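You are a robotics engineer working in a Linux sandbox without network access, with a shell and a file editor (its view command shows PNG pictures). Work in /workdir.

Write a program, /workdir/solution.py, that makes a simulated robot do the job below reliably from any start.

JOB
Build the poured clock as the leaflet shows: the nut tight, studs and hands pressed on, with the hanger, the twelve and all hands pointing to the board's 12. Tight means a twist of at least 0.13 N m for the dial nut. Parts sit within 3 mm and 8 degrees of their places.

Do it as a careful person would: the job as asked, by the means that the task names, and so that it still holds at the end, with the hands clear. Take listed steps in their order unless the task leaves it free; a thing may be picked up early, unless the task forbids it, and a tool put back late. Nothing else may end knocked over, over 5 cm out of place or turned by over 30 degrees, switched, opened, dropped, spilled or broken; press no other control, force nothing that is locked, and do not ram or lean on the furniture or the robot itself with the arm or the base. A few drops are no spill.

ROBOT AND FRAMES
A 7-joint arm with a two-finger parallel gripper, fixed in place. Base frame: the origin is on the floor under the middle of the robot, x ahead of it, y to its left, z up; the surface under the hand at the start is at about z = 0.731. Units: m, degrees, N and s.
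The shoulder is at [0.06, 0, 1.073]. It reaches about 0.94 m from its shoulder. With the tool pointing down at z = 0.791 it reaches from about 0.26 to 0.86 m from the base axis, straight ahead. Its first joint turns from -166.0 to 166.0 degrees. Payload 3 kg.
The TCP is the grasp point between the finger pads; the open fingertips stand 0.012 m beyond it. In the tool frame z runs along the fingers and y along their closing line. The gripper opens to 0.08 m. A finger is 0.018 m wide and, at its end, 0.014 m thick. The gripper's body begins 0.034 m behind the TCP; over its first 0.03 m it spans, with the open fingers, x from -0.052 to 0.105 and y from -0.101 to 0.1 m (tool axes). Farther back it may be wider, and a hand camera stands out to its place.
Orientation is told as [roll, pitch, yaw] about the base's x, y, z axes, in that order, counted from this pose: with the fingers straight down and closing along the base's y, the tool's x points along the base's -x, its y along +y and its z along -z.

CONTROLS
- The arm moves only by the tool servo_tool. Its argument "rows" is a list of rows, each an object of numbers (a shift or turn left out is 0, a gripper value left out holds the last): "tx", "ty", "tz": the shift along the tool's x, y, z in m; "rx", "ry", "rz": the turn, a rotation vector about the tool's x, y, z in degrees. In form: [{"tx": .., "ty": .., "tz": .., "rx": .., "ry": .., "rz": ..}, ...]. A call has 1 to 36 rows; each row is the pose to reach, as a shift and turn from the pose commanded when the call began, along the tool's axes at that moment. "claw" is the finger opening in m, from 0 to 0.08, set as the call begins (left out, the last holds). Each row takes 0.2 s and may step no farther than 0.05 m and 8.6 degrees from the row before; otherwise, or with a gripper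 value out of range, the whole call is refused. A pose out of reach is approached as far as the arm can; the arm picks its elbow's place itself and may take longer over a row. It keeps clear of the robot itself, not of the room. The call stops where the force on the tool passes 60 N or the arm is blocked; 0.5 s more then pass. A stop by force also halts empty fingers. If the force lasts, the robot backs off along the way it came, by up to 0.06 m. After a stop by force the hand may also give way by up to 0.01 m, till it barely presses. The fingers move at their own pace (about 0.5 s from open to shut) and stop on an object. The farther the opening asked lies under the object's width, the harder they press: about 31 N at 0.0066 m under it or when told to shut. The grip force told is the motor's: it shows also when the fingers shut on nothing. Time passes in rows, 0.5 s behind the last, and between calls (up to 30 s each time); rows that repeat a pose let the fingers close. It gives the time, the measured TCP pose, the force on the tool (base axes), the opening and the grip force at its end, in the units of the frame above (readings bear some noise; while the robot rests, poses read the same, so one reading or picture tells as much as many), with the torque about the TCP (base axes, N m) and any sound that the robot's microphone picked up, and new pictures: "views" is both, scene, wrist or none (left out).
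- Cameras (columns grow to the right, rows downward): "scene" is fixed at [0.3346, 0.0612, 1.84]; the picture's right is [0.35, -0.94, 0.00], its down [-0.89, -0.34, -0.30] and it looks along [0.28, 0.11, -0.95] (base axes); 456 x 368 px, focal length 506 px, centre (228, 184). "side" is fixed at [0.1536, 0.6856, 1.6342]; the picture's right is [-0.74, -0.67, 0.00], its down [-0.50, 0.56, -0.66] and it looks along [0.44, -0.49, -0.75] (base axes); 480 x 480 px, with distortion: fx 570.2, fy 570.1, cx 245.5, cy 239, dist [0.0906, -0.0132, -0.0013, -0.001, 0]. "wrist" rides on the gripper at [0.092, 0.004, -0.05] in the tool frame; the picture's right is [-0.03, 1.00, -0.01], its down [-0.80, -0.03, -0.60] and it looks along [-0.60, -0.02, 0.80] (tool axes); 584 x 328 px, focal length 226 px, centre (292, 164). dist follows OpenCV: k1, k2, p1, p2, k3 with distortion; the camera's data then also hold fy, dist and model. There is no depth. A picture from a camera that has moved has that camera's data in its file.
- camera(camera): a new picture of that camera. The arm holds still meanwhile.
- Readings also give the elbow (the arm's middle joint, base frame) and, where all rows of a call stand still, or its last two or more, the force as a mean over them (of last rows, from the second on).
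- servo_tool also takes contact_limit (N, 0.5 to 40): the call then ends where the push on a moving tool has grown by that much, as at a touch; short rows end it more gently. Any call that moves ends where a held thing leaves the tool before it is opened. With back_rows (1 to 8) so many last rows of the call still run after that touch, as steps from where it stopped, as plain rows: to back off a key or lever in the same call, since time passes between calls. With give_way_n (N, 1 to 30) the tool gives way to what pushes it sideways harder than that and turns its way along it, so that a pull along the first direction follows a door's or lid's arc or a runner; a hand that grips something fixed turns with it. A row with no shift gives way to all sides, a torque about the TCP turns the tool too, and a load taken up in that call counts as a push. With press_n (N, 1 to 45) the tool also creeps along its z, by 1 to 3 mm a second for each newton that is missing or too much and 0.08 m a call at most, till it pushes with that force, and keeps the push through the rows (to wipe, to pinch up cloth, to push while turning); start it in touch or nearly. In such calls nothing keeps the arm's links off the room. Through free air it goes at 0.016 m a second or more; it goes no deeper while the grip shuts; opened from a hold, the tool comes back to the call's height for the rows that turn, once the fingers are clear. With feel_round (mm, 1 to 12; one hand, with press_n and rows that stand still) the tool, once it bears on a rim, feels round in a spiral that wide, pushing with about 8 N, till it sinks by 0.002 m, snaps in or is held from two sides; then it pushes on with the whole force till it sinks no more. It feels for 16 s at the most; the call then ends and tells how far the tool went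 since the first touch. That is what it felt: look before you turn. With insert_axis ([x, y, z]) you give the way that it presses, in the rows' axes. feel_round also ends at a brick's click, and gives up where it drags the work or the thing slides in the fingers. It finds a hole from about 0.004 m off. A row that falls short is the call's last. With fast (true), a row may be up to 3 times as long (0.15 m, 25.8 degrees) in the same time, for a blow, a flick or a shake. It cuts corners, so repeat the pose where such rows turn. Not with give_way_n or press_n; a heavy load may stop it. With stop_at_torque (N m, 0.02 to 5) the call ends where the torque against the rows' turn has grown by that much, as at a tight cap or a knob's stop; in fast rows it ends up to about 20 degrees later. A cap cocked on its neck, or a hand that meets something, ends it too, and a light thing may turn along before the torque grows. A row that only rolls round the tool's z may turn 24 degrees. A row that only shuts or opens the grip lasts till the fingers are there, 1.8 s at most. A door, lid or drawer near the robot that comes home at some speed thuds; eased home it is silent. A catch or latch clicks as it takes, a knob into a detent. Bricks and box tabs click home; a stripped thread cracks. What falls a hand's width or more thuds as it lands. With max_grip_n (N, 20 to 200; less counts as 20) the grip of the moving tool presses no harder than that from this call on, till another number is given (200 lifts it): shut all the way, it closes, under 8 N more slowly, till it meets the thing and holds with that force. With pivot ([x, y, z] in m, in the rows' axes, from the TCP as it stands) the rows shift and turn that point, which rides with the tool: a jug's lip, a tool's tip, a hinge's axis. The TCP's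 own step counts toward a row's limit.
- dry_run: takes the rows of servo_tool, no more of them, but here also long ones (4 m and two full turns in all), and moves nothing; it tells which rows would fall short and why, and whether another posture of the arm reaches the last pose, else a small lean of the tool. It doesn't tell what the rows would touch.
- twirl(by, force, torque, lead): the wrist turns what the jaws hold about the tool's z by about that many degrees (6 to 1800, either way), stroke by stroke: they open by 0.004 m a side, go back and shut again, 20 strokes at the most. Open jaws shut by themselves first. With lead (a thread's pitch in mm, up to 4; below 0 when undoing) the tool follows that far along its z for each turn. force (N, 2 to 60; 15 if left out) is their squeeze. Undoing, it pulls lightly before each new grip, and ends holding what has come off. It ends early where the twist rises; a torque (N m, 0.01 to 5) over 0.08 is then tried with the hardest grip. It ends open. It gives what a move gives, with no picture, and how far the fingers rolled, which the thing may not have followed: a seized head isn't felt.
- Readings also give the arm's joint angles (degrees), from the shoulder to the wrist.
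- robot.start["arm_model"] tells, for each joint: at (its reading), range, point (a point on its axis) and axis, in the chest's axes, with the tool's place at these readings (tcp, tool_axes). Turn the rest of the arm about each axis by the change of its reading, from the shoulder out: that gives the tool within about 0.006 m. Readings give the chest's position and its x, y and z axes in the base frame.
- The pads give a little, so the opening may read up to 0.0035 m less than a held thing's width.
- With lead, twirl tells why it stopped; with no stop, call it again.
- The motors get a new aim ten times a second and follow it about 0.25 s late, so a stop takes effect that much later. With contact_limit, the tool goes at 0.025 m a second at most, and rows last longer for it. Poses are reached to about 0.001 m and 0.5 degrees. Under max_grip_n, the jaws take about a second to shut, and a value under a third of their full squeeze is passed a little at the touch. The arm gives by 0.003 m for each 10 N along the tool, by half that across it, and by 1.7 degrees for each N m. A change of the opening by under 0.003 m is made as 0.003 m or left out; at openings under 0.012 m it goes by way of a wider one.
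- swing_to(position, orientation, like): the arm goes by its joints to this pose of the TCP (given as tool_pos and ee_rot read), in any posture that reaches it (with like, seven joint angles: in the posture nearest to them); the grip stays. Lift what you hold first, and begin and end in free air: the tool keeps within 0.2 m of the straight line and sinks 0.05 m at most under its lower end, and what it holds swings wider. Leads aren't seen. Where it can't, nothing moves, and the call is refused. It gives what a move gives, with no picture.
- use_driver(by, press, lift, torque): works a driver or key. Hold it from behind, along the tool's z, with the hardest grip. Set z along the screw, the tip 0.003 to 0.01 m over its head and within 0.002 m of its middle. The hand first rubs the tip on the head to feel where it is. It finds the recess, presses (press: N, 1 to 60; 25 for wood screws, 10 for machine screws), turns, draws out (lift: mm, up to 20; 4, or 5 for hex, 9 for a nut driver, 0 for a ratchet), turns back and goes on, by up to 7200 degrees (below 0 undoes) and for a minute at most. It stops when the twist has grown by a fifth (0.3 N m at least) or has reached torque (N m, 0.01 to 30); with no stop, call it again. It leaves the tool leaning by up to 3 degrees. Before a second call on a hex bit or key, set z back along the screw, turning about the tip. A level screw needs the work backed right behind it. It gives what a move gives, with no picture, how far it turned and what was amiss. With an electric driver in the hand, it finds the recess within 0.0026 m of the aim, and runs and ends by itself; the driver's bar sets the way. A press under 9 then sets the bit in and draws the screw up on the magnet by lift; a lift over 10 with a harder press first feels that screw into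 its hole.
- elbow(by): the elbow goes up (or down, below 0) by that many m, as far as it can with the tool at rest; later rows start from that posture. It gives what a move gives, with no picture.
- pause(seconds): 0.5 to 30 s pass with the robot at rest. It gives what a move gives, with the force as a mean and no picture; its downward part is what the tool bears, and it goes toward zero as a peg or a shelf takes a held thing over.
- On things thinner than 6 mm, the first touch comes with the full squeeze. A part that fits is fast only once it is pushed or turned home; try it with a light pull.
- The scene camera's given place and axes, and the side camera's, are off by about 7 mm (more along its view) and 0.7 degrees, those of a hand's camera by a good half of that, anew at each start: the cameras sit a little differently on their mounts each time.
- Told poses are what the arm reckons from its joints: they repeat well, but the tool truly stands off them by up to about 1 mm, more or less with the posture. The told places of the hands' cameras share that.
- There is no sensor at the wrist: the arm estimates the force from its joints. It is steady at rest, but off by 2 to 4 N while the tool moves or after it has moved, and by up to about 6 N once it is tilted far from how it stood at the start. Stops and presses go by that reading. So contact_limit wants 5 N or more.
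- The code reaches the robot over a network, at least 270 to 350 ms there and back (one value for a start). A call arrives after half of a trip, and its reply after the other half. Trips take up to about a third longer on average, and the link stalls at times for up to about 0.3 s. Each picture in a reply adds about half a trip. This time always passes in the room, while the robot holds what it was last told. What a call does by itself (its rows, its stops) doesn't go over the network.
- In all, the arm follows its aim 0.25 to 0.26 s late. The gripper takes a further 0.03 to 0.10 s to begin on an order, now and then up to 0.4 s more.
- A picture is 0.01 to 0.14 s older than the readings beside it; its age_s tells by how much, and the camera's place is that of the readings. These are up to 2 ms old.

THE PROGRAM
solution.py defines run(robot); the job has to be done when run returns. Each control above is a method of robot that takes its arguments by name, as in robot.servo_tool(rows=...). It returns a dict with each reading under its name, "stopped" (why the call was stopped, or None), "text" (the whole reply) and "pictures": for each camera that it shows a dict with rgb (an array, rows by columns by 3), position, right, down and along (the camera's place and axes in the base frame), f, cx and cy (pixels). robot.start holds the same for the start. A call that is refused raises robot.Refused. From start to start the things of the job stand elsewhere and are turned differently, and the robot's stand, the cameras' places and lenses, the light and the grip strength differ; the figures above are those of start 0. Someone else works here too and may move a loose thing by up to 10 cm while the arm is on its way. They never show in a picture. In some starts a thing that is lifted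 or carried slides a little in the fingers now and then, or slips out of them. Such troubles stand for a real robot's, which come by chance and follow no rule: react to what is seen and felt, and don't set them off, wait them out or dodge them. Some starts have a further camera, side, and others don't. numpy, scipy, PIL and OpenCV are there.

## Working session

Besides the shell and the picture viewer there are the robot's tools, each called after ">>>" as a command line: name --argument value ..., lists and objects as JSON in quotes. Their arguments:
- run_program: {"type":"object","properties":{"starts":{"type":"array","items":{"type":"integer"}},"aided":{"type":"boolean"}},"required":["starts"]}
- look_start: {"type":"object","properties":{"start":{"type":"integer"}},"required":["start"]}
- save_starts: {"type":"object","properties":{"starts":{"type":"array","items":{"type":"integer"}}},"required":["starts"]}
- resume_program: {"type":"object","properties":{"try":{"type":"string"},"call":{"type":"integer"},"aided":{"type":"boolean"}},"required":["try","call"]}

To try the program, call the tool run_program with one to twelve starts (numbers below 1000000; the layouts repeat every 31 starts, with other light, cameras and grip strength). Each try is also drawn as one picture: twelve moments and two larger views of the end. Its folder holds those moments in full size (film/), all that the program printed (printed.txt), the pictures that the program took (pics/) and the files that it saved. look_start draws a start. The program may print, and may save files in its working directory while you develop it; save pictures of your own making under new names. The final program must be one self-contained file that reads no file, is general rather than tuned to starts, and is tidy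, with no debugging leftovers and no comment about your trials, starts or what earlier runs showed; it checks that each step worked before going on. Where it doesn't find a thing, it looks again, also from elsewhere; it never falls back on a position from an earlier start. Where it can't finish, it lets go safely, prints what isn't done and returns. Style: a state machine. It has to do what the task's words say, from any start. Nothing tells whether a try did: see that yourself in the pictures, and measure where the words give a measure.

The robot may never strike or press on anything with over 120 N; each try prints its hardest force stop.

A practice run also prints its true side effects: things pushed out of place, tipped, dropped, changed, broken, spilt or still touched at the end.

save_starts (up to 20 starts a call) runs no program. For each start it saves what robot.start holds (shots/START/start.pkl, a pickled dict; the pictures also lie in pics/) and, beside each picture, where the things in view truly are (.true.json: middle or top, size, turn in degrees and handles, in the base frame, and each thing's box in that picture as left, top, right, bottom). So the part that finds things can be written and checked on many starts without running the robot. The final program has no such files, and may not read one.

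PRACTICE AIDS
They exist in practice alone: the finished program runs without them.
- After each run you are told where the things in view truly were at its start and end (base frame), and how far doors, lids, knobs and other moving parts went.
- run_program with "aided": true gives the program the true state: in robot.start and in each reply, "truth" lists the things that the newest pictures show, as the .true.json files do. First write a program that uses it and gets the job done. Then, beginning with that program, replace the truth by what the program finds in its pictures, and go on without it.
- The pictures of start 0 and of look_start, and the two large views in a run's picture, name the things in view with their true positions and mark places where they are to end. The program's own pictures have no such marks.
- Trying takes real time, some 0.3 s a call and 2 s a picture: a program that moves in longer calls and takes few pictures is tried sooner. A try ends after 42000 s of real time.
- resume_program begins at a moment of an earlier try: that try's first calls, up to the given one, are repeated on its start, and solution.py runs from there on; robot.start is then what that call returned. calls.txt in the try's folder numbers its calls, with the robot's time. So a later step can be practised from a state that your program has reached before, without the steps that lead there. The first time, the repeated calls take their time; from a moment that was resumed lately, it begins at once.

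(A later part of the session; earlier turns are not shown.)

```bash
cd /workdir; sed -n 1,480p solution.py
```

```text
"""Builds the poured clock on its work board, in the order of the leaflet.

A state machine (see STATES at the end) finds the board, calibrates the hand camera and
then takes each part through find, grip, carry, fit and check. Lengths are in mm and
angles in degrees. The kit's measures are those of its drawing; the size of the kit on
the table is measured and applied as one factor.
"""
from collections import Counter
from contextlib import suppress
from dataclasses import dataclass, replace
from itertools import product

import cv2
import numpy as np
from scipy.spatial.transform import Rotation

UP = np.array([0.0, 0.0, 1.0])
FINGERS_DOWN = np.diag([-1.0, 1.0, -1.0])


class Trouble(Exception):
    """A step cannot be completed."""


# ---------------------------------------------------------------- geometry

def turn(vector):
    return Rotation.from_rotvec(vector, degrees=True).as_matrix()


def turn_z(angle):
    c, s = np.cos(np.radians(angle)), np.sin(np.radians(angle))
    return np.array([[c, -s, 0.0], [s, c, 0.0], [0.0, 0.0, 1.0]])


def turn_vector(matrix):
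    return Rotation.from_matrix(matrix).as_rotvec(degrees=True)


def wrap(angle):
    return (angle + 180.0) % 360.0 - 180.0


def bearing(vector):
    return float(np.degrees(np.arctan2(vector[1], vector[0])))


def length(vector):
    return float(np.linalg.norm(vector))


class Pose:
    """A rigid placement: axes R and origin p."""

    def __init__(self, p=(0, 0, 0), R=None):
        self.p = np.array(p, float)
        self.R = np.eye(3) if R is None else R

    def __matmul__(self, other):
        return Pose(self(other.p), self.R @ other.R)

    def __call__(self, points):
        return np.asarray(points, float) @ self.R.T + self.p

    def inverse(self):
        return Pose(-self.R.T @ self.p, self.R.T)

    def shifted(self, shift):
        return Pose(self.p + shift, self.R)

    def raised(self, height):
        return self.shifted(UP * height)

    def nudged(self, change):
        """Shifted by change[:3] and turned by change[3:6], along its own axes."""
        return self @ Pose(change[:3], turn(change[3:6]))

    @property
    def yaw(self):
        return bearing(self.R[:, 0])

    @property
    def tilt(self):
        return float(np.degrees(np.arccos(np.clip(self.R[2, 2], -1, 1))))


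def tool_axes(heading, lean=0.0):
    """Fingers down, the camera looking along heading; lean swings the fingers that way."""
    return turn_z(heading) @ turn([0, -lean, 0]) @ FINGERS_DOWN


class Board:
    """The work board: origin under the shaft, x towards its 12, drawing measures times size."""

    def __init__(self, pose, size):
        self.pose, self.size = pose, size

    def at(self, x, y, z):
        return self.pose(np.array([x, y, z]) * self.size)

    def place(self, x, y, z, yaw=0.0):
        return Pose(self.at(x, y, z), self.pose.R @ turn_z(yaw))

    def local(self, points):
        return self.pose.inverse()(points) / self.size

    def tool(self, x, y, z, heading=0.0, lean=0.0):
        return Pose(self.at(x, y, z), tool_axes(self.pose.yaw + heading, lean))


# Outlines are arrays of samples: a point and the edge's direction there.

def line(a, b, count):
    a, b = np.array(a, float), np.array(b, float)
    along = (np.arange(count)[:, None] + 0.7) / (count + 0.4)
    return np.c_[a + (b - a) * along, np.tile((b - a) / length(b - a), (count, 1))]


def chain(corners, z, spacing):
    return np.vstack([line([*a, z], [*b, z], max(2, round(length(np.subtract(a, b)) / spacing)))
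                      for a, b in zip(corners, corners[1:])])


def rectangle(x0, x1, y0, y1, z, spacing):
    return chain([(x0, y0), (x1, y0), (x1, y1), (x0, y1), (x0, y0)], z, spacing)


def arc(centre, radius, count, middle=0.0, span=360.0):
    angle = np.radians(middle + span * ((np.arange(count) + 0.5) / count - 0.5))
    c, s, zero = np.cos(angle), np.sin(angle), np.zeros(count)
    return np.c_[np.array(centre) + radius * np.c_[c, s, zero], -s, c, zero]


def flanks(centre, radius, z0, z1, eye, count):
    """The two sides of an upright cylinder as seen from eye."""
    to_eye = eye[:2] - centre
    spread = np.degrees(np.arccos(min(1.0, radius / max(length(to_eye), 1e-6))))
    feet = [centre + radius * turn_z(bearing(to_eye) + side * spread)[:2, 0] for side in (1, -1)]
    return np.vstack([line([*foot, z0], [*foot, z1], count) for foot in feet])


def placed(outline, pose, size=1.0):
    return np.c_[pose(outline[:, :3] * size), outline[:, 3:] @ pose.R.T]


def seen_from(view, shape, pose, size):
    """The edges of shape, standing at pose, that the view's camera sees."""
    return placed(shape(pose.inverse()(view.camera.p) / size), pose, size)


# ---------------------------------------------------------------- the kit's drawing

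TABLE_Z, MOVEMENT_TOP, POST_TOP, SHAFT_TIP = -16.0, 66.4, 70.4, 104.0
POSTS = [np.array([x, y]) for x in (52.0, -52.0) for y in (52.0, -52.0)]
STAND, STAND_RADIUS, STAND_TOP = np.array([31.0, -270.0]), 36.0, 55.8
FACE_RADIUS, FACE_THICKNESS, STUD_CIRCLE, TWELVE_LABEL = 90.0, 6.0, 71.0, 46.0
FACE_TOP = POST_TOP + FACE_THICKNESS
THREAD_TOP, THREAD_PITCH, STUD_PIN = 83.6, 1.0, 5.0
ASKEW, TOLERANCE = 3.0, 8.0  # a part that points further off is put right; the job allows the second
SHAFT_SECTIONS = [(4.0, MOVEMENT_TOP, THREAD_TOP), (2.8, THREAD_TOP, 91.7), (1.8, 91.7, 99), (1.1, 99, SHAFT_TIP)]


def nest_shape(eye):
    edges = [chain([(35, 35), (-35, 35), (-35, -35), (35, -35)], 58.8, 7),
             chain([(25.1, 0), (14, 5.2), (14, -5.2), (25.1, 0)], MOVEMENT_TOP, 2.5)]
    for post in POSTS:
        edges += [arc([*post, POST_TOP], 5.9, 16), flanks(post, 5.9, 30, 70, eye, 5)]
    return np.vstack(edges)


def board_shape(eye):
    return np.vstack([rectangle(-190, 150, -430, 430, 0, 16), rectangle(-146, -124, -340, -160, 12, 7),
                      rectangle(-28, 28, -28, 28, MOVEMENT_TOP, 6),
                      *[arc([*post, POST_TOP], 6, 6) for post in POSTS]])


def shaft_shape(foot):
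    """The shaft's sides above the height foot."""
    bare = [(radius, max(low, foot), high) for radius, low, high in SHAFT_SECTIONS if high > foot + 1]
    return lambda eye: np.vstack([flanks(np.zeros(2), radius, low, high, eye, int(high - low) + 1)
                                  for radius, low, high in bare])


def ring_shape(radius, bore, height):
    def shape(eye):
        near = bearing(eye)
        edges = [arc([0, 0, height], radius, 22, near + 180, 180), arc([0, 0, 0], radius, 22, near, 180),
                 arc([0, 0, height], bore, 10, near, 180)]
        if height > 4:
            edges += [flanks(np.zeros(2), radius, 0, height, eye, 3),
                      arc([0, 0, height], bore, 10, near + 180, 180)]
        return np.vstack(edges)
    return shape


def stud_shape(eye):
    near = bearing(eye)
    return np.vstack([arc([0, 0, 10.8], 4.8, 8, near + 180, 110), arc([0, 0, 0], 6, 12, near, 180),
                      arc([0, 0, 9.6], 6, 2, near + 105, 30), arc([0, 0, 9.6], 6, 2, near - 105, 30),
                      flanks(np.zeros(2), 6, 0, 9.6, eye, 5)])


def bare_stud_shape(eye):
    """A stud with its pin, from any side."""
    near, axis = bearing(eye), np.zeros(2)
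    pin = np.vstack([arc([0, 0, -5], 1.4, 3, near + 180 * (eye[2] < -5), 150), flanks(axis, 1.4, -5, -1, eye, 3)])
    if eye[2] > 0:
        through = pin[:, :2] + (eye[:2] - pin[:, :2]) * -pin[:, 2:3] / (eye[2] - pin[:, 2:3])
        pin[np.linalg.norm(through, axis=1) < 5.7, :3] = np.nan
    return np.vstack([arc([0, 0, 10.2], 5, 10, near + 180 * (eye[2] > 10), 150), flanks(axis, 5.7, 0, 9.6, eye, 5),
                      arc([0, 0, 0], 5.7, 10, near + 180 * (eye[2] < 0), 170), pin])


def hanger_shape(eye):
    edges = [rectangle(-12, 31, -12, 12, 1.5, 2.5), arc([0, 0, 1.5], 4.5, 16)]
    tab = chain([(31, 12), (50, 12), (50, -12), (31, -12)], -14, 3)
    through = tab[:, :3] + (eye - tab[:, :3]) * (15.5 / max(eye[2] + 14, 16))
    hidden = (through[:, 0] < 32) & (np.abs(through[:, 1]) < 13)
    tab[hidden, :3] = np.nan
    return np.vstack(edges + [tab])


def hand_shape(hub, hub_top, half_width, tip, bore):
    """A hand from above or from below, where its blade is flush with the hub.
    Without a bore it has a cap, with a blind hole under it."""
    def shape(eye):
        above = eye[2] > 0
        blade = 2.7 if above else 0.4
        tail = blade * np.clip(0.5 + (eye[0] + 18) / 20, 0, 1)
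        if above:
            edges = [arc([0, 0, hub_top], hub, 26, bearing(eye) + 180, 220), arc([0, 0, hub_top], bore or np.nan, 14)]
        else:
            edges = [*(arc([0, 0, 0], hub, 13, side, 90) for side in (90, -90)), arc([0, 0, 0], bore or 2, 14)]
        edges += [chain([(hub + 4, half_width), (tip - 10, half_width), (tip, 0),
                         (tip - 10, -half_width), (hub + 4, -half_width)], blade, 2.5),
                  line([-18, half_width, tail], [-18, -half_width, tail], 5),
                  *(line([-hub - 2, y, blade], [-18, y, blade], 4) for y in (half_width, -half_width))]
        return np.vstack(edges)
    return shape


def face_shape(eye):
    near, top = bearing(eye), FACE_THICKNESS
    outside = length(eye[:2]) > FACE_RADIUS
    label = arc([0, 0, 0], 1, 30) * [15.1, 18.2, 0, 15.1 / 17, 18.2 / 17, 0] + [TWELVE_LABEL, 0, top, 0, 0, 0]
    span = 2 * np.degrees(np.arccos(FACE_RADIUS / length(eye[:2]))) if outside else 0.0
    rim = arc([0, 0, top], FACE_RADIUS - 0.2, 60, near)
    rim[np.abs(np.linspace(-177, 177, 60)) < span / 2, 2] = 0
    rings = [arc(turn_z(hour * 30) @ [STUD_CIRCLE, 0, top], 6.1, 12) for hour in (0, 3, 6, 9)]
    return np.vstack([rim, label, *rings])


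def finger_shape(opening):
    """The edges of both pads that face the hand camera, in the tool's frame."""
    edges = []
    for side in (1, -1):
        inner, seam, outer = (side * (opening / 2 + y) for y in (1.5, 9.4, 14.35))
        edges += [line([8.7, inner, 10], [8.7, seam, 10], 8), line([8.7, seam, 10], [8.7, seam, -5.5], 12),
                  line([8.7, outer, 10], [8.7, outer, -5.5], 8), line([-8.4, inner, -5.5], [-8.4, seam, -5.5], 8)]
    return np.vstack(edges)


@dataclass(eq=False)
class Kind:
    """A kind of part. Its frame has the origin under its hole, x the way it points."""
    shape: object
    colour: str
    patches: list       # points of its top that show its colour
    discs: list         # (x, radius) of discs that cover it
    rests: list         # (x, y) of the board's rests for it
    rest_z: float
    height: float
    width: float        # between the jaws
    grips: list         # (x, z) at which the fingertips can take it, the surest first
    pointed: bool = False
    attitudes: tuple = (Pose(),)  # the ways in which it may come to lie when it is dropped
    likeness: float = 0.5         # the score that tells it from its empty seat
    point: float = 0.0            # for a hand, the x of its point

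    @property
    def thin(self):
        return self.height < 3

    def tipped(self, attitude):
        """How it looks when it lies in the attitude."""
        return replace(self, shape=lambda eye: placed(self.shape(attitude.inverse()(eye)), attitude),
                       patches=attitude(self.patches))


def pitched(angle, x=0.0, z=0.0):
    return Pose([x, 0, z], turn([0, angle, 0]))


def round_patches(radius, z):
    return list(arc([0, 0, z], radius, 10)[:, :3])


def hand_kind(hub, hub_top, half_width, tip, bore, colour, rests):
    on_its_back = [pitched(dip, z=hub_top) @ Pose(R=turn([180, 0, 0])) for dip in (4, 13, -6)]
    on_edge = [pitched(4, z=hub) @ Pose(R=turn([roll, 0, 0])) for roll in (90, -90)]
    return Kind(hand_shape(hub, hub_top, half_width, tip, bore), colour,
                [(x, 0, 2.7) for x in (-15, -12, *np.linspace(14, tip - 8, 8))],
                [(0, hub), *[(x, half_width + 1) for x in np.arange(-14, tip, 7)]],
                rests, 14.1, hub_top, 2 * hub, [(0, 1.5)], True,
                (*map(pitched, (0, 8, -8, 16, -16)), *on_its_back, *on_edge), point=tip)


PEGS = [(-20, 160), (-20, 220), (-95, 160)]
HAND_RESTS = [(-112, 280), (18, 280), (-52, 350)]
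HANGER = Kind(hanger_shape, "steel", [(x, y, 1.5) for x in (-8, 8, 17, 26) for y in (-8, 8)],
              [(0, 15), (19, 15), (38, 15)], [(72, 160)], 26.3, 1.5, 24,
              [(10, -2), (3, -2), (20, -2), (-4, -2), (14, 0.4)], True, (pitched(-20, z=4), pitched(0)))
RUBBER = Kind(ring_shape(12, 4.5, 2.4), "black", round_patches(8.5, 2.4), [(0, 12)],
              PEGS, 16, 2.4, 24, [(0, -2), (0, 0.4)], likeness=0.46)
FACE = Kind(face_shape, "teal", round_patches(80, 6) + round_patches(22, 6), [(0, FACE_RADIUS)],
            [tuple(STAND)], STAND_TOP, FACE_THICKNESS, FACE_THICKNESS, [], True)
BRASS = Kind(ring_shape(10, 4.5, 1.6), "brass", round_patches(7.5, 1.6), [(0, 10)],
             PEGS[1:] + PEGS[:1], 16, 1.6, 20, [(0, -2), (0, 0.4)])
NUT = Kind(ring_shape(9, 4.5, 6.4), "brass", round_patches(7, 6.4), [(0, 9)],
           PEGS[::-1], 12, 6.4, 18, [(0, 0.5)], likeness=0.68)
STUD = Kind(stud_shape, "brass", round_patches(3, 10.8), [(0, 6)],
            [(-135, -179.5 - 47 * i) for i in range(4)], 12, 10.8, 12, [(0, 2.5)], likeness=0.6)
BARE_STUD = replace(STUD, shape=bare_stud_shape, pointed=True,
                    patches=[(0, 0, 5), (0, 3, 2), (0, -3, 2), (0, 3, 8), (0, -3, 8), (0, 0, -2.5), (0, 0, -4)],
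                    attitudes=(pitched(180, z=10.8), pitched(0, z=5),
                               *[Pose(R=turn_z(yaw)) @ fallen for fallen in (pitched(-90, 5, 6), pitched(-46, 3.7, 4.3))
                                 for yaw in (0, 180)]))
HOUR = hand_kind(7.7, 6.2, 5, 46, 4.1, "white", HAND_RESTS)
MINUTE = hand_kind(6.8, 6.2, 4, 74, 3.3, "white", HAND_RESTS[1:] + HAND_RESTS[:1])
SECOND = hand_kind(5.5, 8.2, 2, 77.5, 0, "red", HAND_RESTS[::-1])
LOOKALIKES = {BRASS: [NUT], HOUR: [MINUTE]}  # what may lie on a part's rest in its place


@dataclass(eq=False)
class Step:
    """A step of the leaflet."""
    name: str
    kind: Kind
    seat_z: float       # the part's underside when it is home
    fixing: str         # the state that follows once the part has been lowered
    hour: int = 0       # for a stud, its place on the face
    lead: float = 0.0   # how far ahead of the 12 it is set, as the nut drags it back

    @property
    def loose_kind(self):
        return BARE_STUD if self.kind is STUD else self.kind

    @property
    def rests(self):
        first = self.hour // 3 % 4
        return self.kind.rests[first:] + self.kind.rests[:first]


LEAFLET = [Step("hanger", HANGER, MOVEMENT_TOP, "let go", lead=1.2),
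           Step("rubber washer", RUBBER, 68.0, "let go"),
           Step("face", FACE, POST_TOP, "let go"),
           Step("brass washer", BRASS, FACE_TOP, "let go"),
           Step("dial nut", NUT, 77.6, "run nut down"),
           *[Step(f"stud at {hour}", STUD, FACE_TOP, "press stud", hour) for hour in (12, 6, 3, 9)],
           Step("hour hand", HOUR, 86.0, "press hand"),
           Step("minute hand", MINUTE, 92.8, "press hand"),
           Step("second hand", SECOND, 100.0, "press hand")]

# ---------------------------------------------------------------- seeing

class View:
    """A picture with its camera. For the hand camera, tool is where the tool stood."""

    def __init__(self, picture):
        axes = np.c_[picture["right"], picture["down"], picture["along"]]
        self.told = Pose(np.array(picture["position"]) * 1000, Rotation.from_matrix(axes).as_matrix())
        self.camera = self.told
        self.focal = np.array([picture["f"], picture.get("fy", picture["f"])])
        self.centre = np.array([picture["cx"], picture["cy"]]) - 0.5
        self.distortion = picture.get("dist")
        self.rgb = cv2.GaussianBlur(np.asarray(picture["rgb"], np.float32), (0, 0), 0.7)
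        self.vivid = 2 * self.rgb - self.rgb.mean(2, keepdims=True)
        self.open = np.zeros(self.rgb.shape[:2], np.float32)
        self.open[3:-3, 3:-3] = 1
        self.grey = np.ones(3, np.float32)
        self.tool, self.opening = None, None

    def project(self, points):
        local = (points - self.camera.p) @ self.camera.R
        flat = local[..., :2] / np.maximum(local[..., 2:], 1e-3)
        if self.distortion is not None:
            k1, k2, p1, p2, k3 = self.distortion
            x, y = np.clip(flat[..., 0], -1, 1), np.clip(flat[..., 1], -1, 1)
            r2 = x * x + y * y
            gain = 1 + r2 * (k1 + r2 * (k2 + r2 * k3))
            flat = flat * gain[..., None] + np.stack([2 * p1 * x * y + p2 * (r2 + 2 * x * x),
                                                      2 * p2 * x * y + p1 * (r2 + 2 * y * y)], -1)
        return np.clip(np.nan_to_num(flat * self.focal + self.centre, nan=-3000), -3000, 3000)

    def hide(self, corners):
        """Leaves out of all measuring what a convex body with these corners covers."""
        hull = cv2.convexHull(np.round(self.project(corners)).astype(np.int32))
        cv2.fillConvexPoly(self.open, hull, 0)


def sample(image, pixels, method=cv2.INTER_LINEAR):
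    grid = np.atleast_3d(pixels).reshape(len(pixels), -1, 2).astype(np.float32)
    values = cv2.remap(image, grid, None, method, borderMode=cv2.BORDER_REPLICATE)
    return values.reshape(pixels.shape[:-1] + image.shape[2:])


def ramp(value, low, high):
    return np.clip((value - low) / (high - low), 0, 1)


def colour_map(view, colour):
    """How well each pixel has the named colour (0 to 1), judged against the board's grey."""
    level = np.log((view.rgb + 4) / view.grey)
    red, blue = level[..., 0] - level[..., 1], level[..., 2] - level[..., 1]
    if colour == "red":
        return ramp(red, 0.45, 0.75)
    if colour == "teal":
        return ramp(-red, 0.1, 0.35)
    if colour == "brass":
        return ramp(-blue - 0.6 * np.maximum(red, 0), 0.15, 0.4)
    brightness = view.rgb.mean(2)
    small = cv2.resize(brightness, None, fx=0.25, fy=0.25, interpolation=cv2.INTER_AREA)
    around = cv2.resize(cv2.medianBlur(small.astype(np.uint8), 27), brightness.shape[::-1])
    contrast = np.log((brightness + 4) / (around.astype(np.float32) + 4))
    plain = ramp(-np.hypot(red, blue), -0.4, -0.2)
    if colour == "black":
        return plain * ramp(-contrast, 0.15, 0.45)
    if colour == "white":
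        return plain * ramp(contrast, 0.0, 0.25)
    return plain


def edge_grain(view, pixels):
    """Edge directions over a grid of pixels, as doubled angles of length up to 1."""
    image = cv2.GaussianBlur(sample(view.vivid, pixels), (0, 0), 0.8)
    slope = cv2.Sobel(image, -1, 0, 1, scale=0.125) + 1j * cv2.Sobel(image, -1, 1, 0, scale=0.125)
    floor = (1.0 + 0.018 * image.mean(2)) ** 2 * 3
    return ((slope ** 2).sum(2) / ((np.abs(slope) ** 2).sum(2) + floor)).astype(np.complex64)


def search(views, shape, frame, size, reach, step, yaws, colour=None, patches=()):
    """Slides and turns shape over the plane of frame; gives (score, pose) of the best places."""
    half = np.ceil(np.broadcast_to(reach, 2) / step).astype(int)
    rows, columns = 2 * half + 1
    scores = np.zeros((len(yaws), rows, columns), np.float32)
    counts = np.zeros((rows, columns), np.float32)
    patches = np.reshape(patches, (-1, 3)) * size
    margin = int(np.nanmax(np.linalg.norm(shape(UP * 500)[:, :2], axis=1)) * size / step) + 3
    axes = [np.arange(-n - margin, n + margin + 1) * step for n in half]
    plane = np.stack(np.meshgrid(*axes, [0.0], indexing="ij"), -1)[:, :, 0]

    def window(layer, point):
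        i, j = np.round(point[:2] / step).astype(int) + margin
        return layer[i:i + rows, j:j + columns]

    for view in views:
        eye, grains = frame.inverse()(view.camera.p) / size, {}
        pixels = view.project(frame(plane + UP * (patches[0, 2] if colour else 0)))
        visible = sample(view.open, pixels)
        counts += window(visible, np.zeros(2))
        tint = (sample(colour_map(view, colour), pixels) - 0.6) * visible if colour else None
        for score, yaw in zip(scores, yaws):
            outline = placed(shape(turn_z(-yaw) @ eye), Pose(R=turn_z(yaw)), size)
            outline = outline[np.isfinite(outline[:, 0]) & (np.abs(outline[:, 5]) < 0.5)]
            for point in outline:
                z = round(point[2] / step)
                if z not in grains:
                    pixels = view.project(frame(plane + UP * point[2]))
                    grain = edge_grain(view, pixels) * sample(view.open, pixels)
                    grains[z] = grain.real.copy(), grain.imag.copy()
                normal = -complex(point[3], point[4]) ** 2 / len(outline)
                score += normal.real * window(grains[z][0], point) + normal.imag * window(grains[z][1], point)
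            for point in patches @ turn_z(yaw).T:
                score += window(tint, point) * (0.5 / len(patches))
    best, which = scores.max(0) / np.maximum(counts, 1), scores.argmax(0)
    found = []
    for _ in range(8):
        i, j = np.unravel_index(best.argmax(), best.shape)
        spot = Pose([(i - half[0]) * step, (j - half[1]) * step, 0], turn_z(yaws[which[i, j]]))
        found.append((float(best[i, j]), frame @ spot))
```

```bash
cd /workdir; sed -n 480,1010p solution.py
```

```text
        found.append((float(best[i, j]), frame @ spot))
        best[max(i - 5, 0):i + 6, max(j - 5, 0):j + 6] = -1
    return found


def best_match(matches):
    return max(matches, key=lambda match: match[0])


def nearest_edges(view, outline, reach):
    """For each sample, the picture's edge across it: its pixel, its normal and a weight."""
    pixels = view.project(outline[:, :3])
    along = view.project(outline[:, :3] + 0.05 * outline[:, 3:]) - pixels
    along /= np.linalg.norm(along, axis=1, keepdims=True) + 1e-9
    normal = along[:, ::-1] * [-1, 1]
    steps = np.arange(-reach - 1, reach + 1.01, 0.5)
    across = pixels[:, None] + normal[:, None] * steps[None, :, None]
    profile = sum(sample(view.vivid, across + k * along[:, None], cv2.INTER_CUBIC) for k in (-1, 0, 1)) / 3
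    slope = np.linalg.norm(profile[:, 2:] - profile[:, :-2], axis=2)
    before, here, after, steps = slope[:, :-2], slope[:, 1:-1], slope[:, 2:], steps[2:-2]
    merit = here * ((here >= before) & (here >= after)) * np.exp(-0.5 * (steps / reach) ** 2)
    pick = np.arange(len(pixels)), merit.argmax(1)
    bend = np.minimum(before[pick] - 2 * here[pick] + after[pick], -1e-6)
    offset = steps[pick[1]] + np.clip(0.25 * (before[pick] - after[pick]) / bend, -0.25, 0.25)
    visible = sample(view.open, pixels) > 0.99
    weight = visible * (merit[pick] > 4) * np.minimum(here[pick] / 15, 1)
    return pixels + normal * offset[:, None], normal, weight, visible


def fit(model, spread, reaches):
    """Finds the values for which the outlines model(values), as (view, outline) pairs, lie on
    the pictures' edges. spread says how far each value may be from 0. Also gives the share of
    the visible samples that found their edge."""
    spread = np.array(spread, float)
    free = np.flatnonzero(spread)
    values, prior = np.zeros(len(spread)), (1.0 / spread[free]) ** 2

    def gaps(trial, edges):
        return np.concatenate([((view.project(outline[:, :3]) - found[0]) * found[1]).sum(1)
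                               for (view, outline), found in zip(model(trial), edges)])

    for reach in reaches:
        edges = [nearest_edges(view, outline, reach) for view, outline in model(values)]
        gap = gaps(values, edges)
        slopes = np.array([gaps(values + 0.01 * np.eye(len(values))[i], edges) - gap for i in free]).T * 100
        weight = np.concatenate([found[2] for found in edges]) * (np.abs(slopes).max(1) < 50)
        change = np.zeros(len(free))
        for softness in (3, 2, 1.5, 1, 1, 1, 1):
            trust = weight / (1 + ((gap + slopes @ change) / (softness * max(0.35, reach / 5))) ** 2)
            change = -np.linalg.solve(slopes.T @ (slopes * trust[:, None]) + np.diag(prior),
                                      slopes.T @ (trust * gap) + prior * values[free])
        values[free] += change
    on_edge = (np.abs(gaps(values, edges)) < 0.9) & (weight > 0.4)
    return values, on_edge.sum() / max(sum(found[3].sum() for found in edges), 0.3 * len(on_edge))


def refine(views, shape, pose, size, spread, reaches=(4, 3, 2, 1.5)):
    """The pose near the given one at which shape fits the views best, and how well."""
    change, quality = fit(lambda values: [(view, seen_from(view, shape, pose.nudged(values), size))
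                                          for view in views], spread, reaches)
    return pose.nudged(change), quality


def spot_board(view, table_z):
    """Seeks the board anywhere within the arm's reach; gives the match's score and the board."""
    frame = Pose([450, 100, table_z - TABLE_Z])
    rough = search([view], board_shape, frame, 0.96, (550, 850), 12, np.arange(-180, 180, 3.0))
    matches = [(*search([view], board_shape, pose, size, 36, 4, np.arange(-4, 4.1, 0.8))[0], size)
               for _, near in rough[:2] for pose in (near, near.nudged([-40, 0, 0, 0, 0, 180]))
               for size in np.arange(0.88, 1.05, 0.016)]
    score, pose, size = best_match(matches)
    return score, Board(pose, size)


# ---------------------------------------------------------------- the arm

FINGERTIP, FINGER_THICKNESS = 12.0, 14.0
SHOULDER_OVER_TABLE = 342.0  # roughly; the calibration measures the true height
WRIST_GIVE = 0.0017  # degrees for each N mm
ROW_KEYS = ("tx", "ty", "tz", "rx", "ry", "rz")


class Arm:
    """Moves the tool and keeps the latest readings. aim is the pose last commanded."""

    def __init__(self, robot):
        self.robot = robot
        self.sounds = ""
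        self.false_alarms = 0
        self.read(robot.start)
        self.aim = self.pose
        joints = np.array(robot.start["arm_model"]["point"]) * 1000
        self.shoulder = joints[0] + np.array(robot.start["chest position"]) * 1000
        self.span = length(joints[3] - joints[0]) + length(joints[5] - joints[3])
        self.bracket = self.pose.inverse() @ View(robot.start["pictures"]["wrist"]).told
        self.mount_error = Pose()
        self.grey = np.full(3, 128, np.float32)

    def read(self, reply):
        self.reply = reply
        axes = Rotation.from_euler("xyz", reply["ee_rot"], degrees=True).as_matrix() @ FINGERS_DOWN
        self.pose = Pose(np.array(reply["tool_pos"]) * 1000, axes)
        self.force = np.array(reply["force"], float)
        self.opening = reply["opening"] * 1000
        short = [f"out of reach in {value}" for key, value in reply.items() if key.startswith("out of reach")]
        self.stopped = reply["stopped"] or "".join(short)
        self.sounds += str(reply.get("heard", ""))

    def look(self):
        """A view of the hand camera. At rest in free air, it also shows whether aim has drifted."""
        view = self.mounted(View(self.robot.camera(camera="wrist")["pictures"]["wrist"]), self.opening)
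        if length(view.tool.p - self.aim.p) > 2:
            self.aim = self.aim.shifted(0.8 * (view.tool.p - self.aim.p))
        return view

    def mounted(self, view, opening):
        """Gives a hand camera's view its true camera place, and masks the fingers."""
        view.camera, view.tool = view.told @ self.mount_error, view.told @ self.bracket.inverse()
        view.opening, view.grey = opening, self.grey
        view.open[3:-3, 3:-3] = 1
        for side in (1, -1):
            for section in ([(-1, 11.5), (16, 11.5), (-1, -6.5), (16, -6.5)],
                            [(7, -5), (19, -5), (0, -32), (32, -32)]):
                view.hide(view.tool([(x, side * (opening / 2 + y), z) for x in (-9.5, 9.5) for y, z in section]))
        return view

    def overreach(self, pose):
        """By how much the wrist would lie beyond the stretched arm; below 0 it is in reach."""
        hub = pose.inverse()(self.shoulder) - [0, 0, -207]
        return np.hypot(length(hub[:2]) - 88, hub[2]) - self.span

    def within_reach(self, pose):
        """The pose, drawn towards the robot if the arm is too short for it."""
        inward = (self.shoulder - pose.p) * [1, 1, 0]
        for share in np.arange(0, 0.5, 0.005):
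            if self.overreach(pose.shifted(inward * share)) < -12:
                return pose.shifted(inward * share)
        return pose

    def posture(self, pose):
        """The lean of the fingers as a turn vector, and the heading that the wrist can take."""
        axis = np.cross(-UP, pose.R[:, 2])
        lean = axis * np.degrees(np.arctan2(length(axis), -pose.R[2, 2])) / max(length(axis), 1e-9)
        heading = bearing(-(turn(-lean) @ pose.R)[:, 0])
        middle = bearing(pose.p - self.shoulder) + 45
        return lean, middle + wrap(heading - middle)

    def twist(self, pose):
        """How far the wrist is turned from the middle of its range."""
        return abs(self.posture(pose)[1] - bearing(pose.p - self.shoulder) - 45)

    def between(self, start, goal, pace):
        (lean0, heading0), (lean1, heading1) = self.posture(start), self.posture(goal)
        angle = np.hypot(length(lean1 - lean0), heading1 - heading0)
        count = int(max(length(goal.p - start.p) / pace, angle / 7.0)) + 1
        return [Pose(start.p + (goal.p - start.p) * t,
                     turn(lean0 + (lean1 - lean0) * t) @ tool_axes(heading0 + (heading1 - heading0) * t))
                for t in np.arange(1, count + 1) / count]

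    def rows(self, poses):
        steps = [self.aim.inverse() @ pose for pose in poses]
        return [dict(zip(ROW_KEYS, map(float, [*step.p / 1000, *turn_vector(step.R)]))) for step in steps]

    def follow(self, poses, **options):
        """Runs through the poses, one row each; False if the arm was stopped on the way."""
        lifts = 3
        while poses:
            batch, poses = poses[:21], poses[21:]
            self.read(self.robot.servo_tool(rows=self.rows(batch), **options))
            self.aim = self.pose if self.stopped or "press_n" in options else batch[-1]
            if not self.stopped:
                continue
            if self.false_alarms and "left the tool" in self.stopped:
                self.false_alarms -= 1
            elif lifts and "robot's body" in self.stopped:
                lifts -= 1
                self.robot.elbow(by=0.06)
            else:
                return False
            rest = batch[int(np.argmin([length(pose.p - self.pose.p) for pose in batch])):]
            poses = self.between(self.pose, rest[0], 20) + rest[1:] + poses
        return True

    def move(self, *goals, pace=45.0, **options):
        poses = []
        for goal in goals:
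            poses += self.between(poses[-1] if poses else self.aim, goal, pace)
        return self.follow(poses, **options)

    def go(self, *goals, **options):
        """A move that nothing should stop."""
        if not self.move(*goals, **options):
            raise Trouble(f"a move was {self.stopped}")

    def settle(self, goal, tolerance=0.45):
        """Comes down on a goal in free air, in short steps that take out the arm's lag."""
        lag = np.zeros(3)
        for height in (4.0, 2.0, 0.0):
            self.go(goal.raised(height).shifted(-lag), pace=10)
            miss = (self.pose.p - goal.p) * [1, 1, 0]
            if length(miss) > tolerance:
                lag += 0.6 * miss

    def sink(self, z, touch=8.0):
        """Straight down to the height z; False if something was touched before."""
        return self.move(self.aim.raised(z - self.aim.p[2]), pace=3, contact_limit=touch)

    def trim(self, z):
        """Takes out what the arm has missed the height z by."""
        for _ in range(2):
            if abs(z - self.pose.p[2]) > 0.7:
                self.follow([self.aim.raised(0.7 * (z - self.pose.p[2]))])

    def push_home(self, most, stride, through=None):
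        """Pushes down a stride harder at a time, giving way sideways, until a snap is heard.
        The wrist is turned against its give, so that the push passes through the given point."""
        unloaded, start, axes = self.force, self.pose.p[2], self.aim.R
        lever = np.zeros(3) if through is None else through - self.pose.p
        for _ in range(int(most)):
            load = self.force - unloaded
            if "snap" in self.sounds or load[2] > most or self.pose.p[2] < start - 6:
                break
            deeper = self.aim.p + [*np.clip(load[:2] / 8, -0.6, 0.6), -stride]
            self.follow([Pose(deeper, turn(np.cross(UP, lever) * load[2] * WRIST_GIVE) @ axes)] * 2)
        self.move(Pose(self.pose.p, axes), pace=8)
        return "snap" in self.sounds

    def jaws(self, opening):
        self.false_alarms = 0
        self.follow([self.aim], claw=float(np.clip(opening, 0, 80)) / 1000)

    def open_wide(self):
        for opening in (30, 55, 80):
            self.jaws(max(opening, self.opening))

    def holds(self, width):
        return -3.5 < self.opening - width < 1.5

    def shut(self, width):
        """Closes hard on a thing, but eases up to it first: jaws that meet it at speed strike a blow."""
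        self.jaws(width - 0.3)
        self.jaws(0)

    def pinch(self, width, force):
        """Closes on a soft or very low thing only until the motor feels the force.
        So light a grip is now and then reported as lost while it still holds."""
        for squeeze in np.arange(0.6, 2.3, 0.3):
            self.jaws(width + 4.5)
            self.jaws(width - squeeze)
            if self.stopped or self.reply["grip_force"] > force:
                self.false_alarms = 8
                return
        raise Trouble("the jaws do not feel it")


# ---------------------------------------------------------------- room for the hand

def block(x0, x1, y0, y1, top):
    """An upright solid: middle, half sides, rounding, top and bottom, in the board's frame."""
    return (x0 + x1) / 2, (y0 + y1) / 2, (x1 - x0) / 2, (y1 - y0) / 2, 0, top, -np.inf


def pillar(centre, radius, top, bottom=-np.inf):
    return centre[0], centre[1], 0, 0, radius, top, bottom


FIXTURES = [block(-900, 900, -1200, 1200, TABLE_Z), block(-190, 150, -430, 430, 0),
            block(-35, 35, -35, 35, 59), block(-28, 28, -28, 28, MOVEMENT_TOP),
            *[pillar(post, 6, POST_TOP) for post in POSTS], pillar(STAND, STAND_RADIUS, STAND_TOP),
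            block(-146, -124, -340, -160, 12), block(60, 98, 153, 167, HANGER.rest_z),
            *[pillar(kind.rests[0], 6.5, kind.rest_z) for kind in (RUBBER, BRASS, NUT)],
            *[block(x + side - 4, x + side + 4, y - 13, y + 13, 14) for x, y in HAND_RESTS for side in (-22, 22)]]
SHAFT = pillar((0, 0), 4, SHAFT_TIP)
LEAFLET_FOOT, LEAFLET_SLOPE, LEAFLET_HALF_WIDTH = 160.0, 60.0, 225.0


def gaps_to(solids, points):
    """The distance from each point to the nearest solid, below 0 inside."""
    solids = np.array(solids, float)
    out = np.abs(points[:, None, :2] - solids[:, :2]) - solids[:, 2:4]
    side = np.linalg.norm(np.maximum(out, 0), axis=2) + np.minimum(out.max(2), 0) - solids[:, 4]
    above = np.maximum(points[:, 2:] - solids[:, 5], solids[:, 6] - points[:, 2:])
    return (np.hypot(np.maximum(side, 0), np.maximum(above, 0)) + np.minimum(np.maximum(side, above), 0)).min(1)


def gaps_to_leaflet(points):
    slope = np.radians(LEAFLET_SLOPE)
    ahead = (LEAFLET_FOOT - points[:, 0]) * np.sin(slope) + (points[:, 2] - TABLE_Z) * np.cos(slope)
    return np.maximum(ahead, np.abs(points[:, 1]) - LEAFLET_HALF_WIDTH)


def box_points(xs, ys, zs, spacing):
    grid = np.stack(np.meshgrid(*[np.linspace(low, high, int(abs(high - low) / spacing) + 2)
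                                  for low, high in (xs, ys, zs)]), -1).reshape(-1, 3)
    return grid[np.isin(grid[:, 0], xs) | np.isin(grid[:, 1], ys) | np.isin(grid[:, 2], zs)]


HAND_BODY = np.vstack([box_points((-32, 32), (-102, 102), (-100, -34), 14),
                       box_points((44, 105), (-22, 22), (-80, -34), 15),
                       box_points((-52, -42), (-22, 22), (-80, -42), 15),
                       box_points((-45, 45), (-45, 45), (-260, -100), 30)])


def finger_points(opening):
    finger = box_points((-9, 9), (0, 14), (-34, FINGERTIP), 6)
    finger[:, 1] = opening / 2 + finger[:, 1] * np.interp(finger[:, 2], (-34, -5), (2.2, 1))
    return np.vstack([finger, finger * [1, -1, 1]])

# ---------------------------------------------------------------- calibration

def fingers_view(arm, views):
    """The views merged in the tool's frame: the fingers stay sharp and the room blurs away."""
    first, axes = views[0], arm.bracket.R.T
    return View({"rgb": np.mean([view.rgb for view in views], 0), "position": arm.bracket.p / 1000,
                 "right": axes[0], "down": axes[1], "along": axes[2],
                 "f": first.focal[0], "cx": first.centre[0] + 0.5, "cy": first.centre[1] + 0.5})


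def mount_from_fingers(arm, fingers, opening):
    """How far the hand camera sits from its told place, by where it sees the pads."""
    pads = finger_shape(opening)
    plane = Pose([8.7, 0, 0], turn([0, 90, 0]))
    flat = placed(pads, plane.inverse())
    _, seen = best_match(search([fingers], lambda eye: flat, plane.shifted([depth, 0, 0]), 1, 22, 0.6, [0])[0]
                         for depth in np.arange(-14, 14.1, 1.0))
    return Pose((plane.p - seen.p) @ arm.bracket.R)


def adjust(arm, board, near, far, fingers):
    """Fits the camera's mounting and the board's place and size to all pictures at once."""
    pads, mount = finger_shape(near[0].opening), arm.mount_error

    def unpack(values):
        pose = board.pose.nudged(np.r_[values[6:9], 0, 0, values[9]])
        return mount.nudged(values[:6]), Board(pose, board.size + values[10] / 100)

    def model(values):
        error, trial = unpack(values)
        for view in [*near, *far, fingers]:
            view.camera = view.told @ error
        return ([(view, seen_from(view, nest_shape, trial.pose, trial.size)) for view in near]
                + [(view, seen_from(view, board_shape, trial.pose, trial.size)) for view in far]
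                + [(fingers, pads)] * 2)

    values, quality = fit(model, [3, 3, 3, 1, 1, 1, 5, 5, 5, 2, 4], (5, 4, 3, 2, 1.5))
    arm.mount_error, board = unpack(values)
    for view in near + far:
        arm.mounted(view, view.opening)
    return board, quality


def calibrate_on_board(arm, board):
    """Looks at the board from several sides; gives its exact place and size."""
    arm.go(arm.within_reach(board.tool(-70, 0, 290)), claw=0.07)
    far = [arm.look()]
    near = []
    for x, y, z, heading in ((0, -45, 160, -90), (45, 0, 160, 0), (-45, 0, 150, 0), (0, 25, 160, 90)):
        arm.go(arm.within_reach(board.tool(x, y, z, heading)))
        near.append(arm.look())
    fingers = fingers_view(arm, near + far)
    arm.mount_error = mount_from_fingers(arm, fingers, arm.opening)
    for view in near + far:
        arm.mounted(view, view.opening)
    _, pose = best_match(search(near, nest_shape, board.pose.raised(height), board.size, 50, 2, [0])[0]
                         for height in np.arange(-24, 25, 3))
    board, _ = adjust(arm, Board(pose, board.size), near, [], fingers)
    board, quality = adjust(arm, board, near, far, fingers)
    if quality < 0.55:
        raise Trouble("the hand camera does not make out the board")
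    bare = np.array([board.at(x, y, 0) for x in (-170, -140, -110) for y in range(-120, 121, 20)])
    arm.grey = np.median(sample(far[0].rgb, far[0].project(bare)), 0) + 4
    return board


def fixed_cameras(pictures, board):
    """The places of the fixed cameras that see the board well, corrected by where they show it."""
    cameras = {}
    for name in sorted(set(pictures) - {"wrist"}):
        view = View(pictures[name])
        _, seen = best_match(search([view], board_shape, board.pose.raised(height), board.size, 50, 2,
                                    np.arange(-2.5, 2.6, 0.5))[0] for height in (-20, -10, 0, 10, 20))
        seen, quality = refine([view], board_shape, seen, board.size, [10, 10, 15, 0.7, 0.7, 1], (3, 3, 2, 1.5))
        if quality > 0.6:
            cameras[name] = board.pose @ seen.inverse() @ view.told
    return cameras


# ---------------------------------------------------------------- working at the board

TRAVEL_Z = 145.0
CLEAR_SPOT = (-167.0, -133.0)   # the hand has room there at nearly any heading
TOPPLING_SPOT = (-160.0, 80.0)  # and here it has room to lie level
ALL_YAWS = np.arange(-180, 180, 3.0)
ALL_HEADINGS = np.array(sorted(range(-165, 181, 15), key=abs))


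def at_ground(point, heading, lean):
    """The tool with its fingertips just above the ground, on either side of the point."""
    axes = tool_axes(heading, lean)
    tool = Pose(point - axes @ [5 * np.sign(lean), 0, FINGERTIP], axes)
    return tool.raised(point[2] + 1 - tool(finger_points(0))[:, 2].min())


def clearing_ways(board, kind, part):
    """Yields poses for taking a fallen part, each with poses for letting it go so that it comes to lie better.
    A stud on its head is tipped over, a hand on its back is toppled over its point, and one on edge is rolled."""
    overturned, on_its_side = part.tilt > 135, 35 < part.tilt <= 135
    middle = part(np.array([kind.grips[0][0], 0, kind.height / 2]) * board.size)
    foot = middle - UP * (kind.width if on_its_side else kind.height) / 2 * board.size
    if kind.point and overturned:
        take, axes = at_ground(foot, part.yaw, 20), tool_axes(board.pose.yaw + 90, -83)
        on_point = Pose(board.at(*TOPPLING_SPOT, 0) - axes @ take.inverse()(part([kind.point, 0, 0])), axes)
        yield take, [on_point.raised(height) for height in range(0, 20, 2)]
    leans = [(lean, lean) for lean in ((0, -16) if kind.thin else (0, -16, -32, -40, -48))]
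    headings = np.r_[0, 180, 15, -15, 165, 195] + part.yaw if kind.pointed else ALL_HEADINGS + board.pose.yaw
    if kind is STUD and overturned:
        leans = [(-48, 20), (20, -48)]
    for (lean, last_lean), heading in product(leans, headings):
        take = at_ground(foot, heading, lean)
        puts = [at_ground(board.at(*CLEAR_SPOT, 0), heading + swing, last_lean) for swing in ALL_HEADINGS + 60]
        if kind.point and on_its_side:
            roll = Pose(R=turn([-37 * np.sign(take.R[:, 1] @ part.R[:, 2]), 0, 0]))
            puts = [put.raised(26) @ roll for put in puts]
        yield take, puts


class Bench:
    """The arm at the work board. solids holds, for each step, what its part takes up."""

    def __init__(self, arm, board):
        self.arm, self.board = arm, board
        self.solids = {}
        for step in LEAFLET:
            self.note(step, board.place(*step.rests[0], step.kind.rest_z))

    def note(self, step, part):
        centres = self.board.local(part([(x * self.board.size, 0, 0) for x, _ in step.kind.discs]))
        self.solids[step] = [pillar(centre, radius, centre[2] + step.kind.height, centre[2] - 3)
                             for centre, (_, radius) in zip(centres, step.kind.discs)]

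    def note_found(self, step, part, loose):
        """A part on the rest where another loose one was thought to be has changed places with it."""
        here = self.board.local([part.p])
        for other in loose:
            if abs(here[0, 2] - step.kind.rest_z) < 3 and gaps_to(self.solids[other], here)[0] < 16:
                self.note(other, self.board.place(*self.solids[step][0][:2], other.kind.rest_z))
        self.note(step, part)

    def obstacles(self, but):
        return [*FIXTURES, SHAFT, *(solid for step, some in self.solids.items() if step is not but for solid in some)]

    def room(self, tool, opening, but=None):
        """The room that the hand has to spare at this pose, below 0 if it would touch something."""
        solids = self.obstacles(but)
        fingers = self.board.local(tool(finger_points(opening)))
        spare = min(gaps_to(solids, fingers).min() - 0.3, gaps_to_leaflet(fingers).min())
        if spare < 0:
            return spare
        body = self.board.local(tool(HAND_BODY))
        return min(spare, gaps_to(solids, body).min() - 3, gaps_to_leaflet(body).min() - 5)

    def allows(self, tool, opening, but=None):
        return self.arm.overreach(tool) < -8 and self.arm.twist(tool) < 160 and self.room(tool, opening, but) >= 0

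    def clear_way(self, poses):
        return all(self.room(pose, self.arm.opening) > 3 for pose in poses)

    def in_the_open(self, tool):
        """The pose, drawn out from under the face if it cannot be lifted from where it is."""
        outward = turn_z(bearing(tool.p - self.board.pose.p))[:, 0]
        above = self.board.local(tool.p)[2] > MOVEMENT_TOP
        for pose in (tool.shifted(outward * distance) for distance in range(0, 100, 10)):
            if above or self.clear_way(pose.raised(height) for height in range(20, 100, 10)):
                return pose
        return tool

    def travel(self, goal, **options):
        """Up, across and down to the goal; straight there if it is near and the way is free."""
        arm = self.arm
        direct = arm.between(arm.aim, goal, 12)
        if len(direct) < 10 and self.clear_way(direct):
            return arm.go(goal, **options)
        start, end = self.in_the_open(arm.aim), self.in_the_open(goal)
        for rise in (0, 30, 60):
            level = self.board.at(0, 0, TRAVEL_Z + rise)[2]
            tops = [arm.within_reach(pose.raised(max(level - pose.p[2], 0))) for pose in (start, end)]
            if self.clear_way(arm.between(*tops, 25)):
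                break
        return arm.go(start, *tops, end, goal, **options)

    def look_at(self, point, heading, past, height):
        """A view with the fingers past the point and above it, as near to the heading as can be."""
        for rise in (0, 25, 50, 90, 150):
            for swing in ALL_HEADINGS:
                axes = tool_axes(self.board.pose.yaw + heading + swing)
                tool = self.arm.within_reach(Pose(point - axes[:, 0] * past + UP * (height + rise), axes))
                if self.allows(tool, 60):
                    self.travel(tool, claw=0.06)
                    return self.arm.look()
        raise Trouble("there is no place to look from")

    def examine(self, kind, spot):
        """Takes a close look round the spot; gives the part's pose and the view, or None if it isn't there.
        A faint match counts once it has shown from other sides too."""
        size, top = self.board.size, spot(UP * kind.height)
        for swing, least_score, least_quality in ((0, 0.72, 0.68), (75, 0.62, 0.62), (-75, 0.55, 0.56)):
            if kind is FACE:
                view, reach, step = self.look_at(top, swing - 30, -110, 110), 50, 2
            else:
                view, reach, step = self.look_at(top, swing, 45, 45), (58, 35) if kind.pointed else 22, 1
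            score, part = search([view], kind.shape, spot, size, reach, step, ALL_YAWS if kind.pointed else [0],
                                 kind.colour, kind.patches)[0]
            (part, quality), *mistakes = [refine([view], like.shape, part.raised(like.rest_z - kind.rest_z), size,
                                                 [3, 3, 0.2, 0, 0, 5 * kind.pointed])
                                          for like in (kind, *LOOKALIKES.get(kind, ()))]
            if score < 0.45 or any(other > quality + 0.12 for _, other in mistakes):
                break
            if score > least_score and quality > least_quality:
                return part, view
        return None

    def likely_spots(self, step, near):
        """Looks over the board, onto the clock and under it, from near outwards; yields what is like the part."""
        board, kind = self.board, step.loose_kind
        near = board.at(*step.rests[0], 0) if near is None else near
        tipped = kind.tipped(kind.attitudes[0])
        looks = [((x, y, 0), 0, 10, 230 if kind is FACE else 150) for x in (-170, 30) for y in range(-450, 451, 180)]
        looks += [(turn_z(heading) @ [-70, 0, 0], heading, -70, 62) for heading in (90, 0, -90)]
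        looks += [((0, 0, min(step.seat_z, FACE_TOP)), 0, 15, 110)]
        for point, *where in sorted(looks, key=lambda look: length((board.at(*look[0]) - near)[:2])):
            view = self.look_at(board.at(*point), *where)
```

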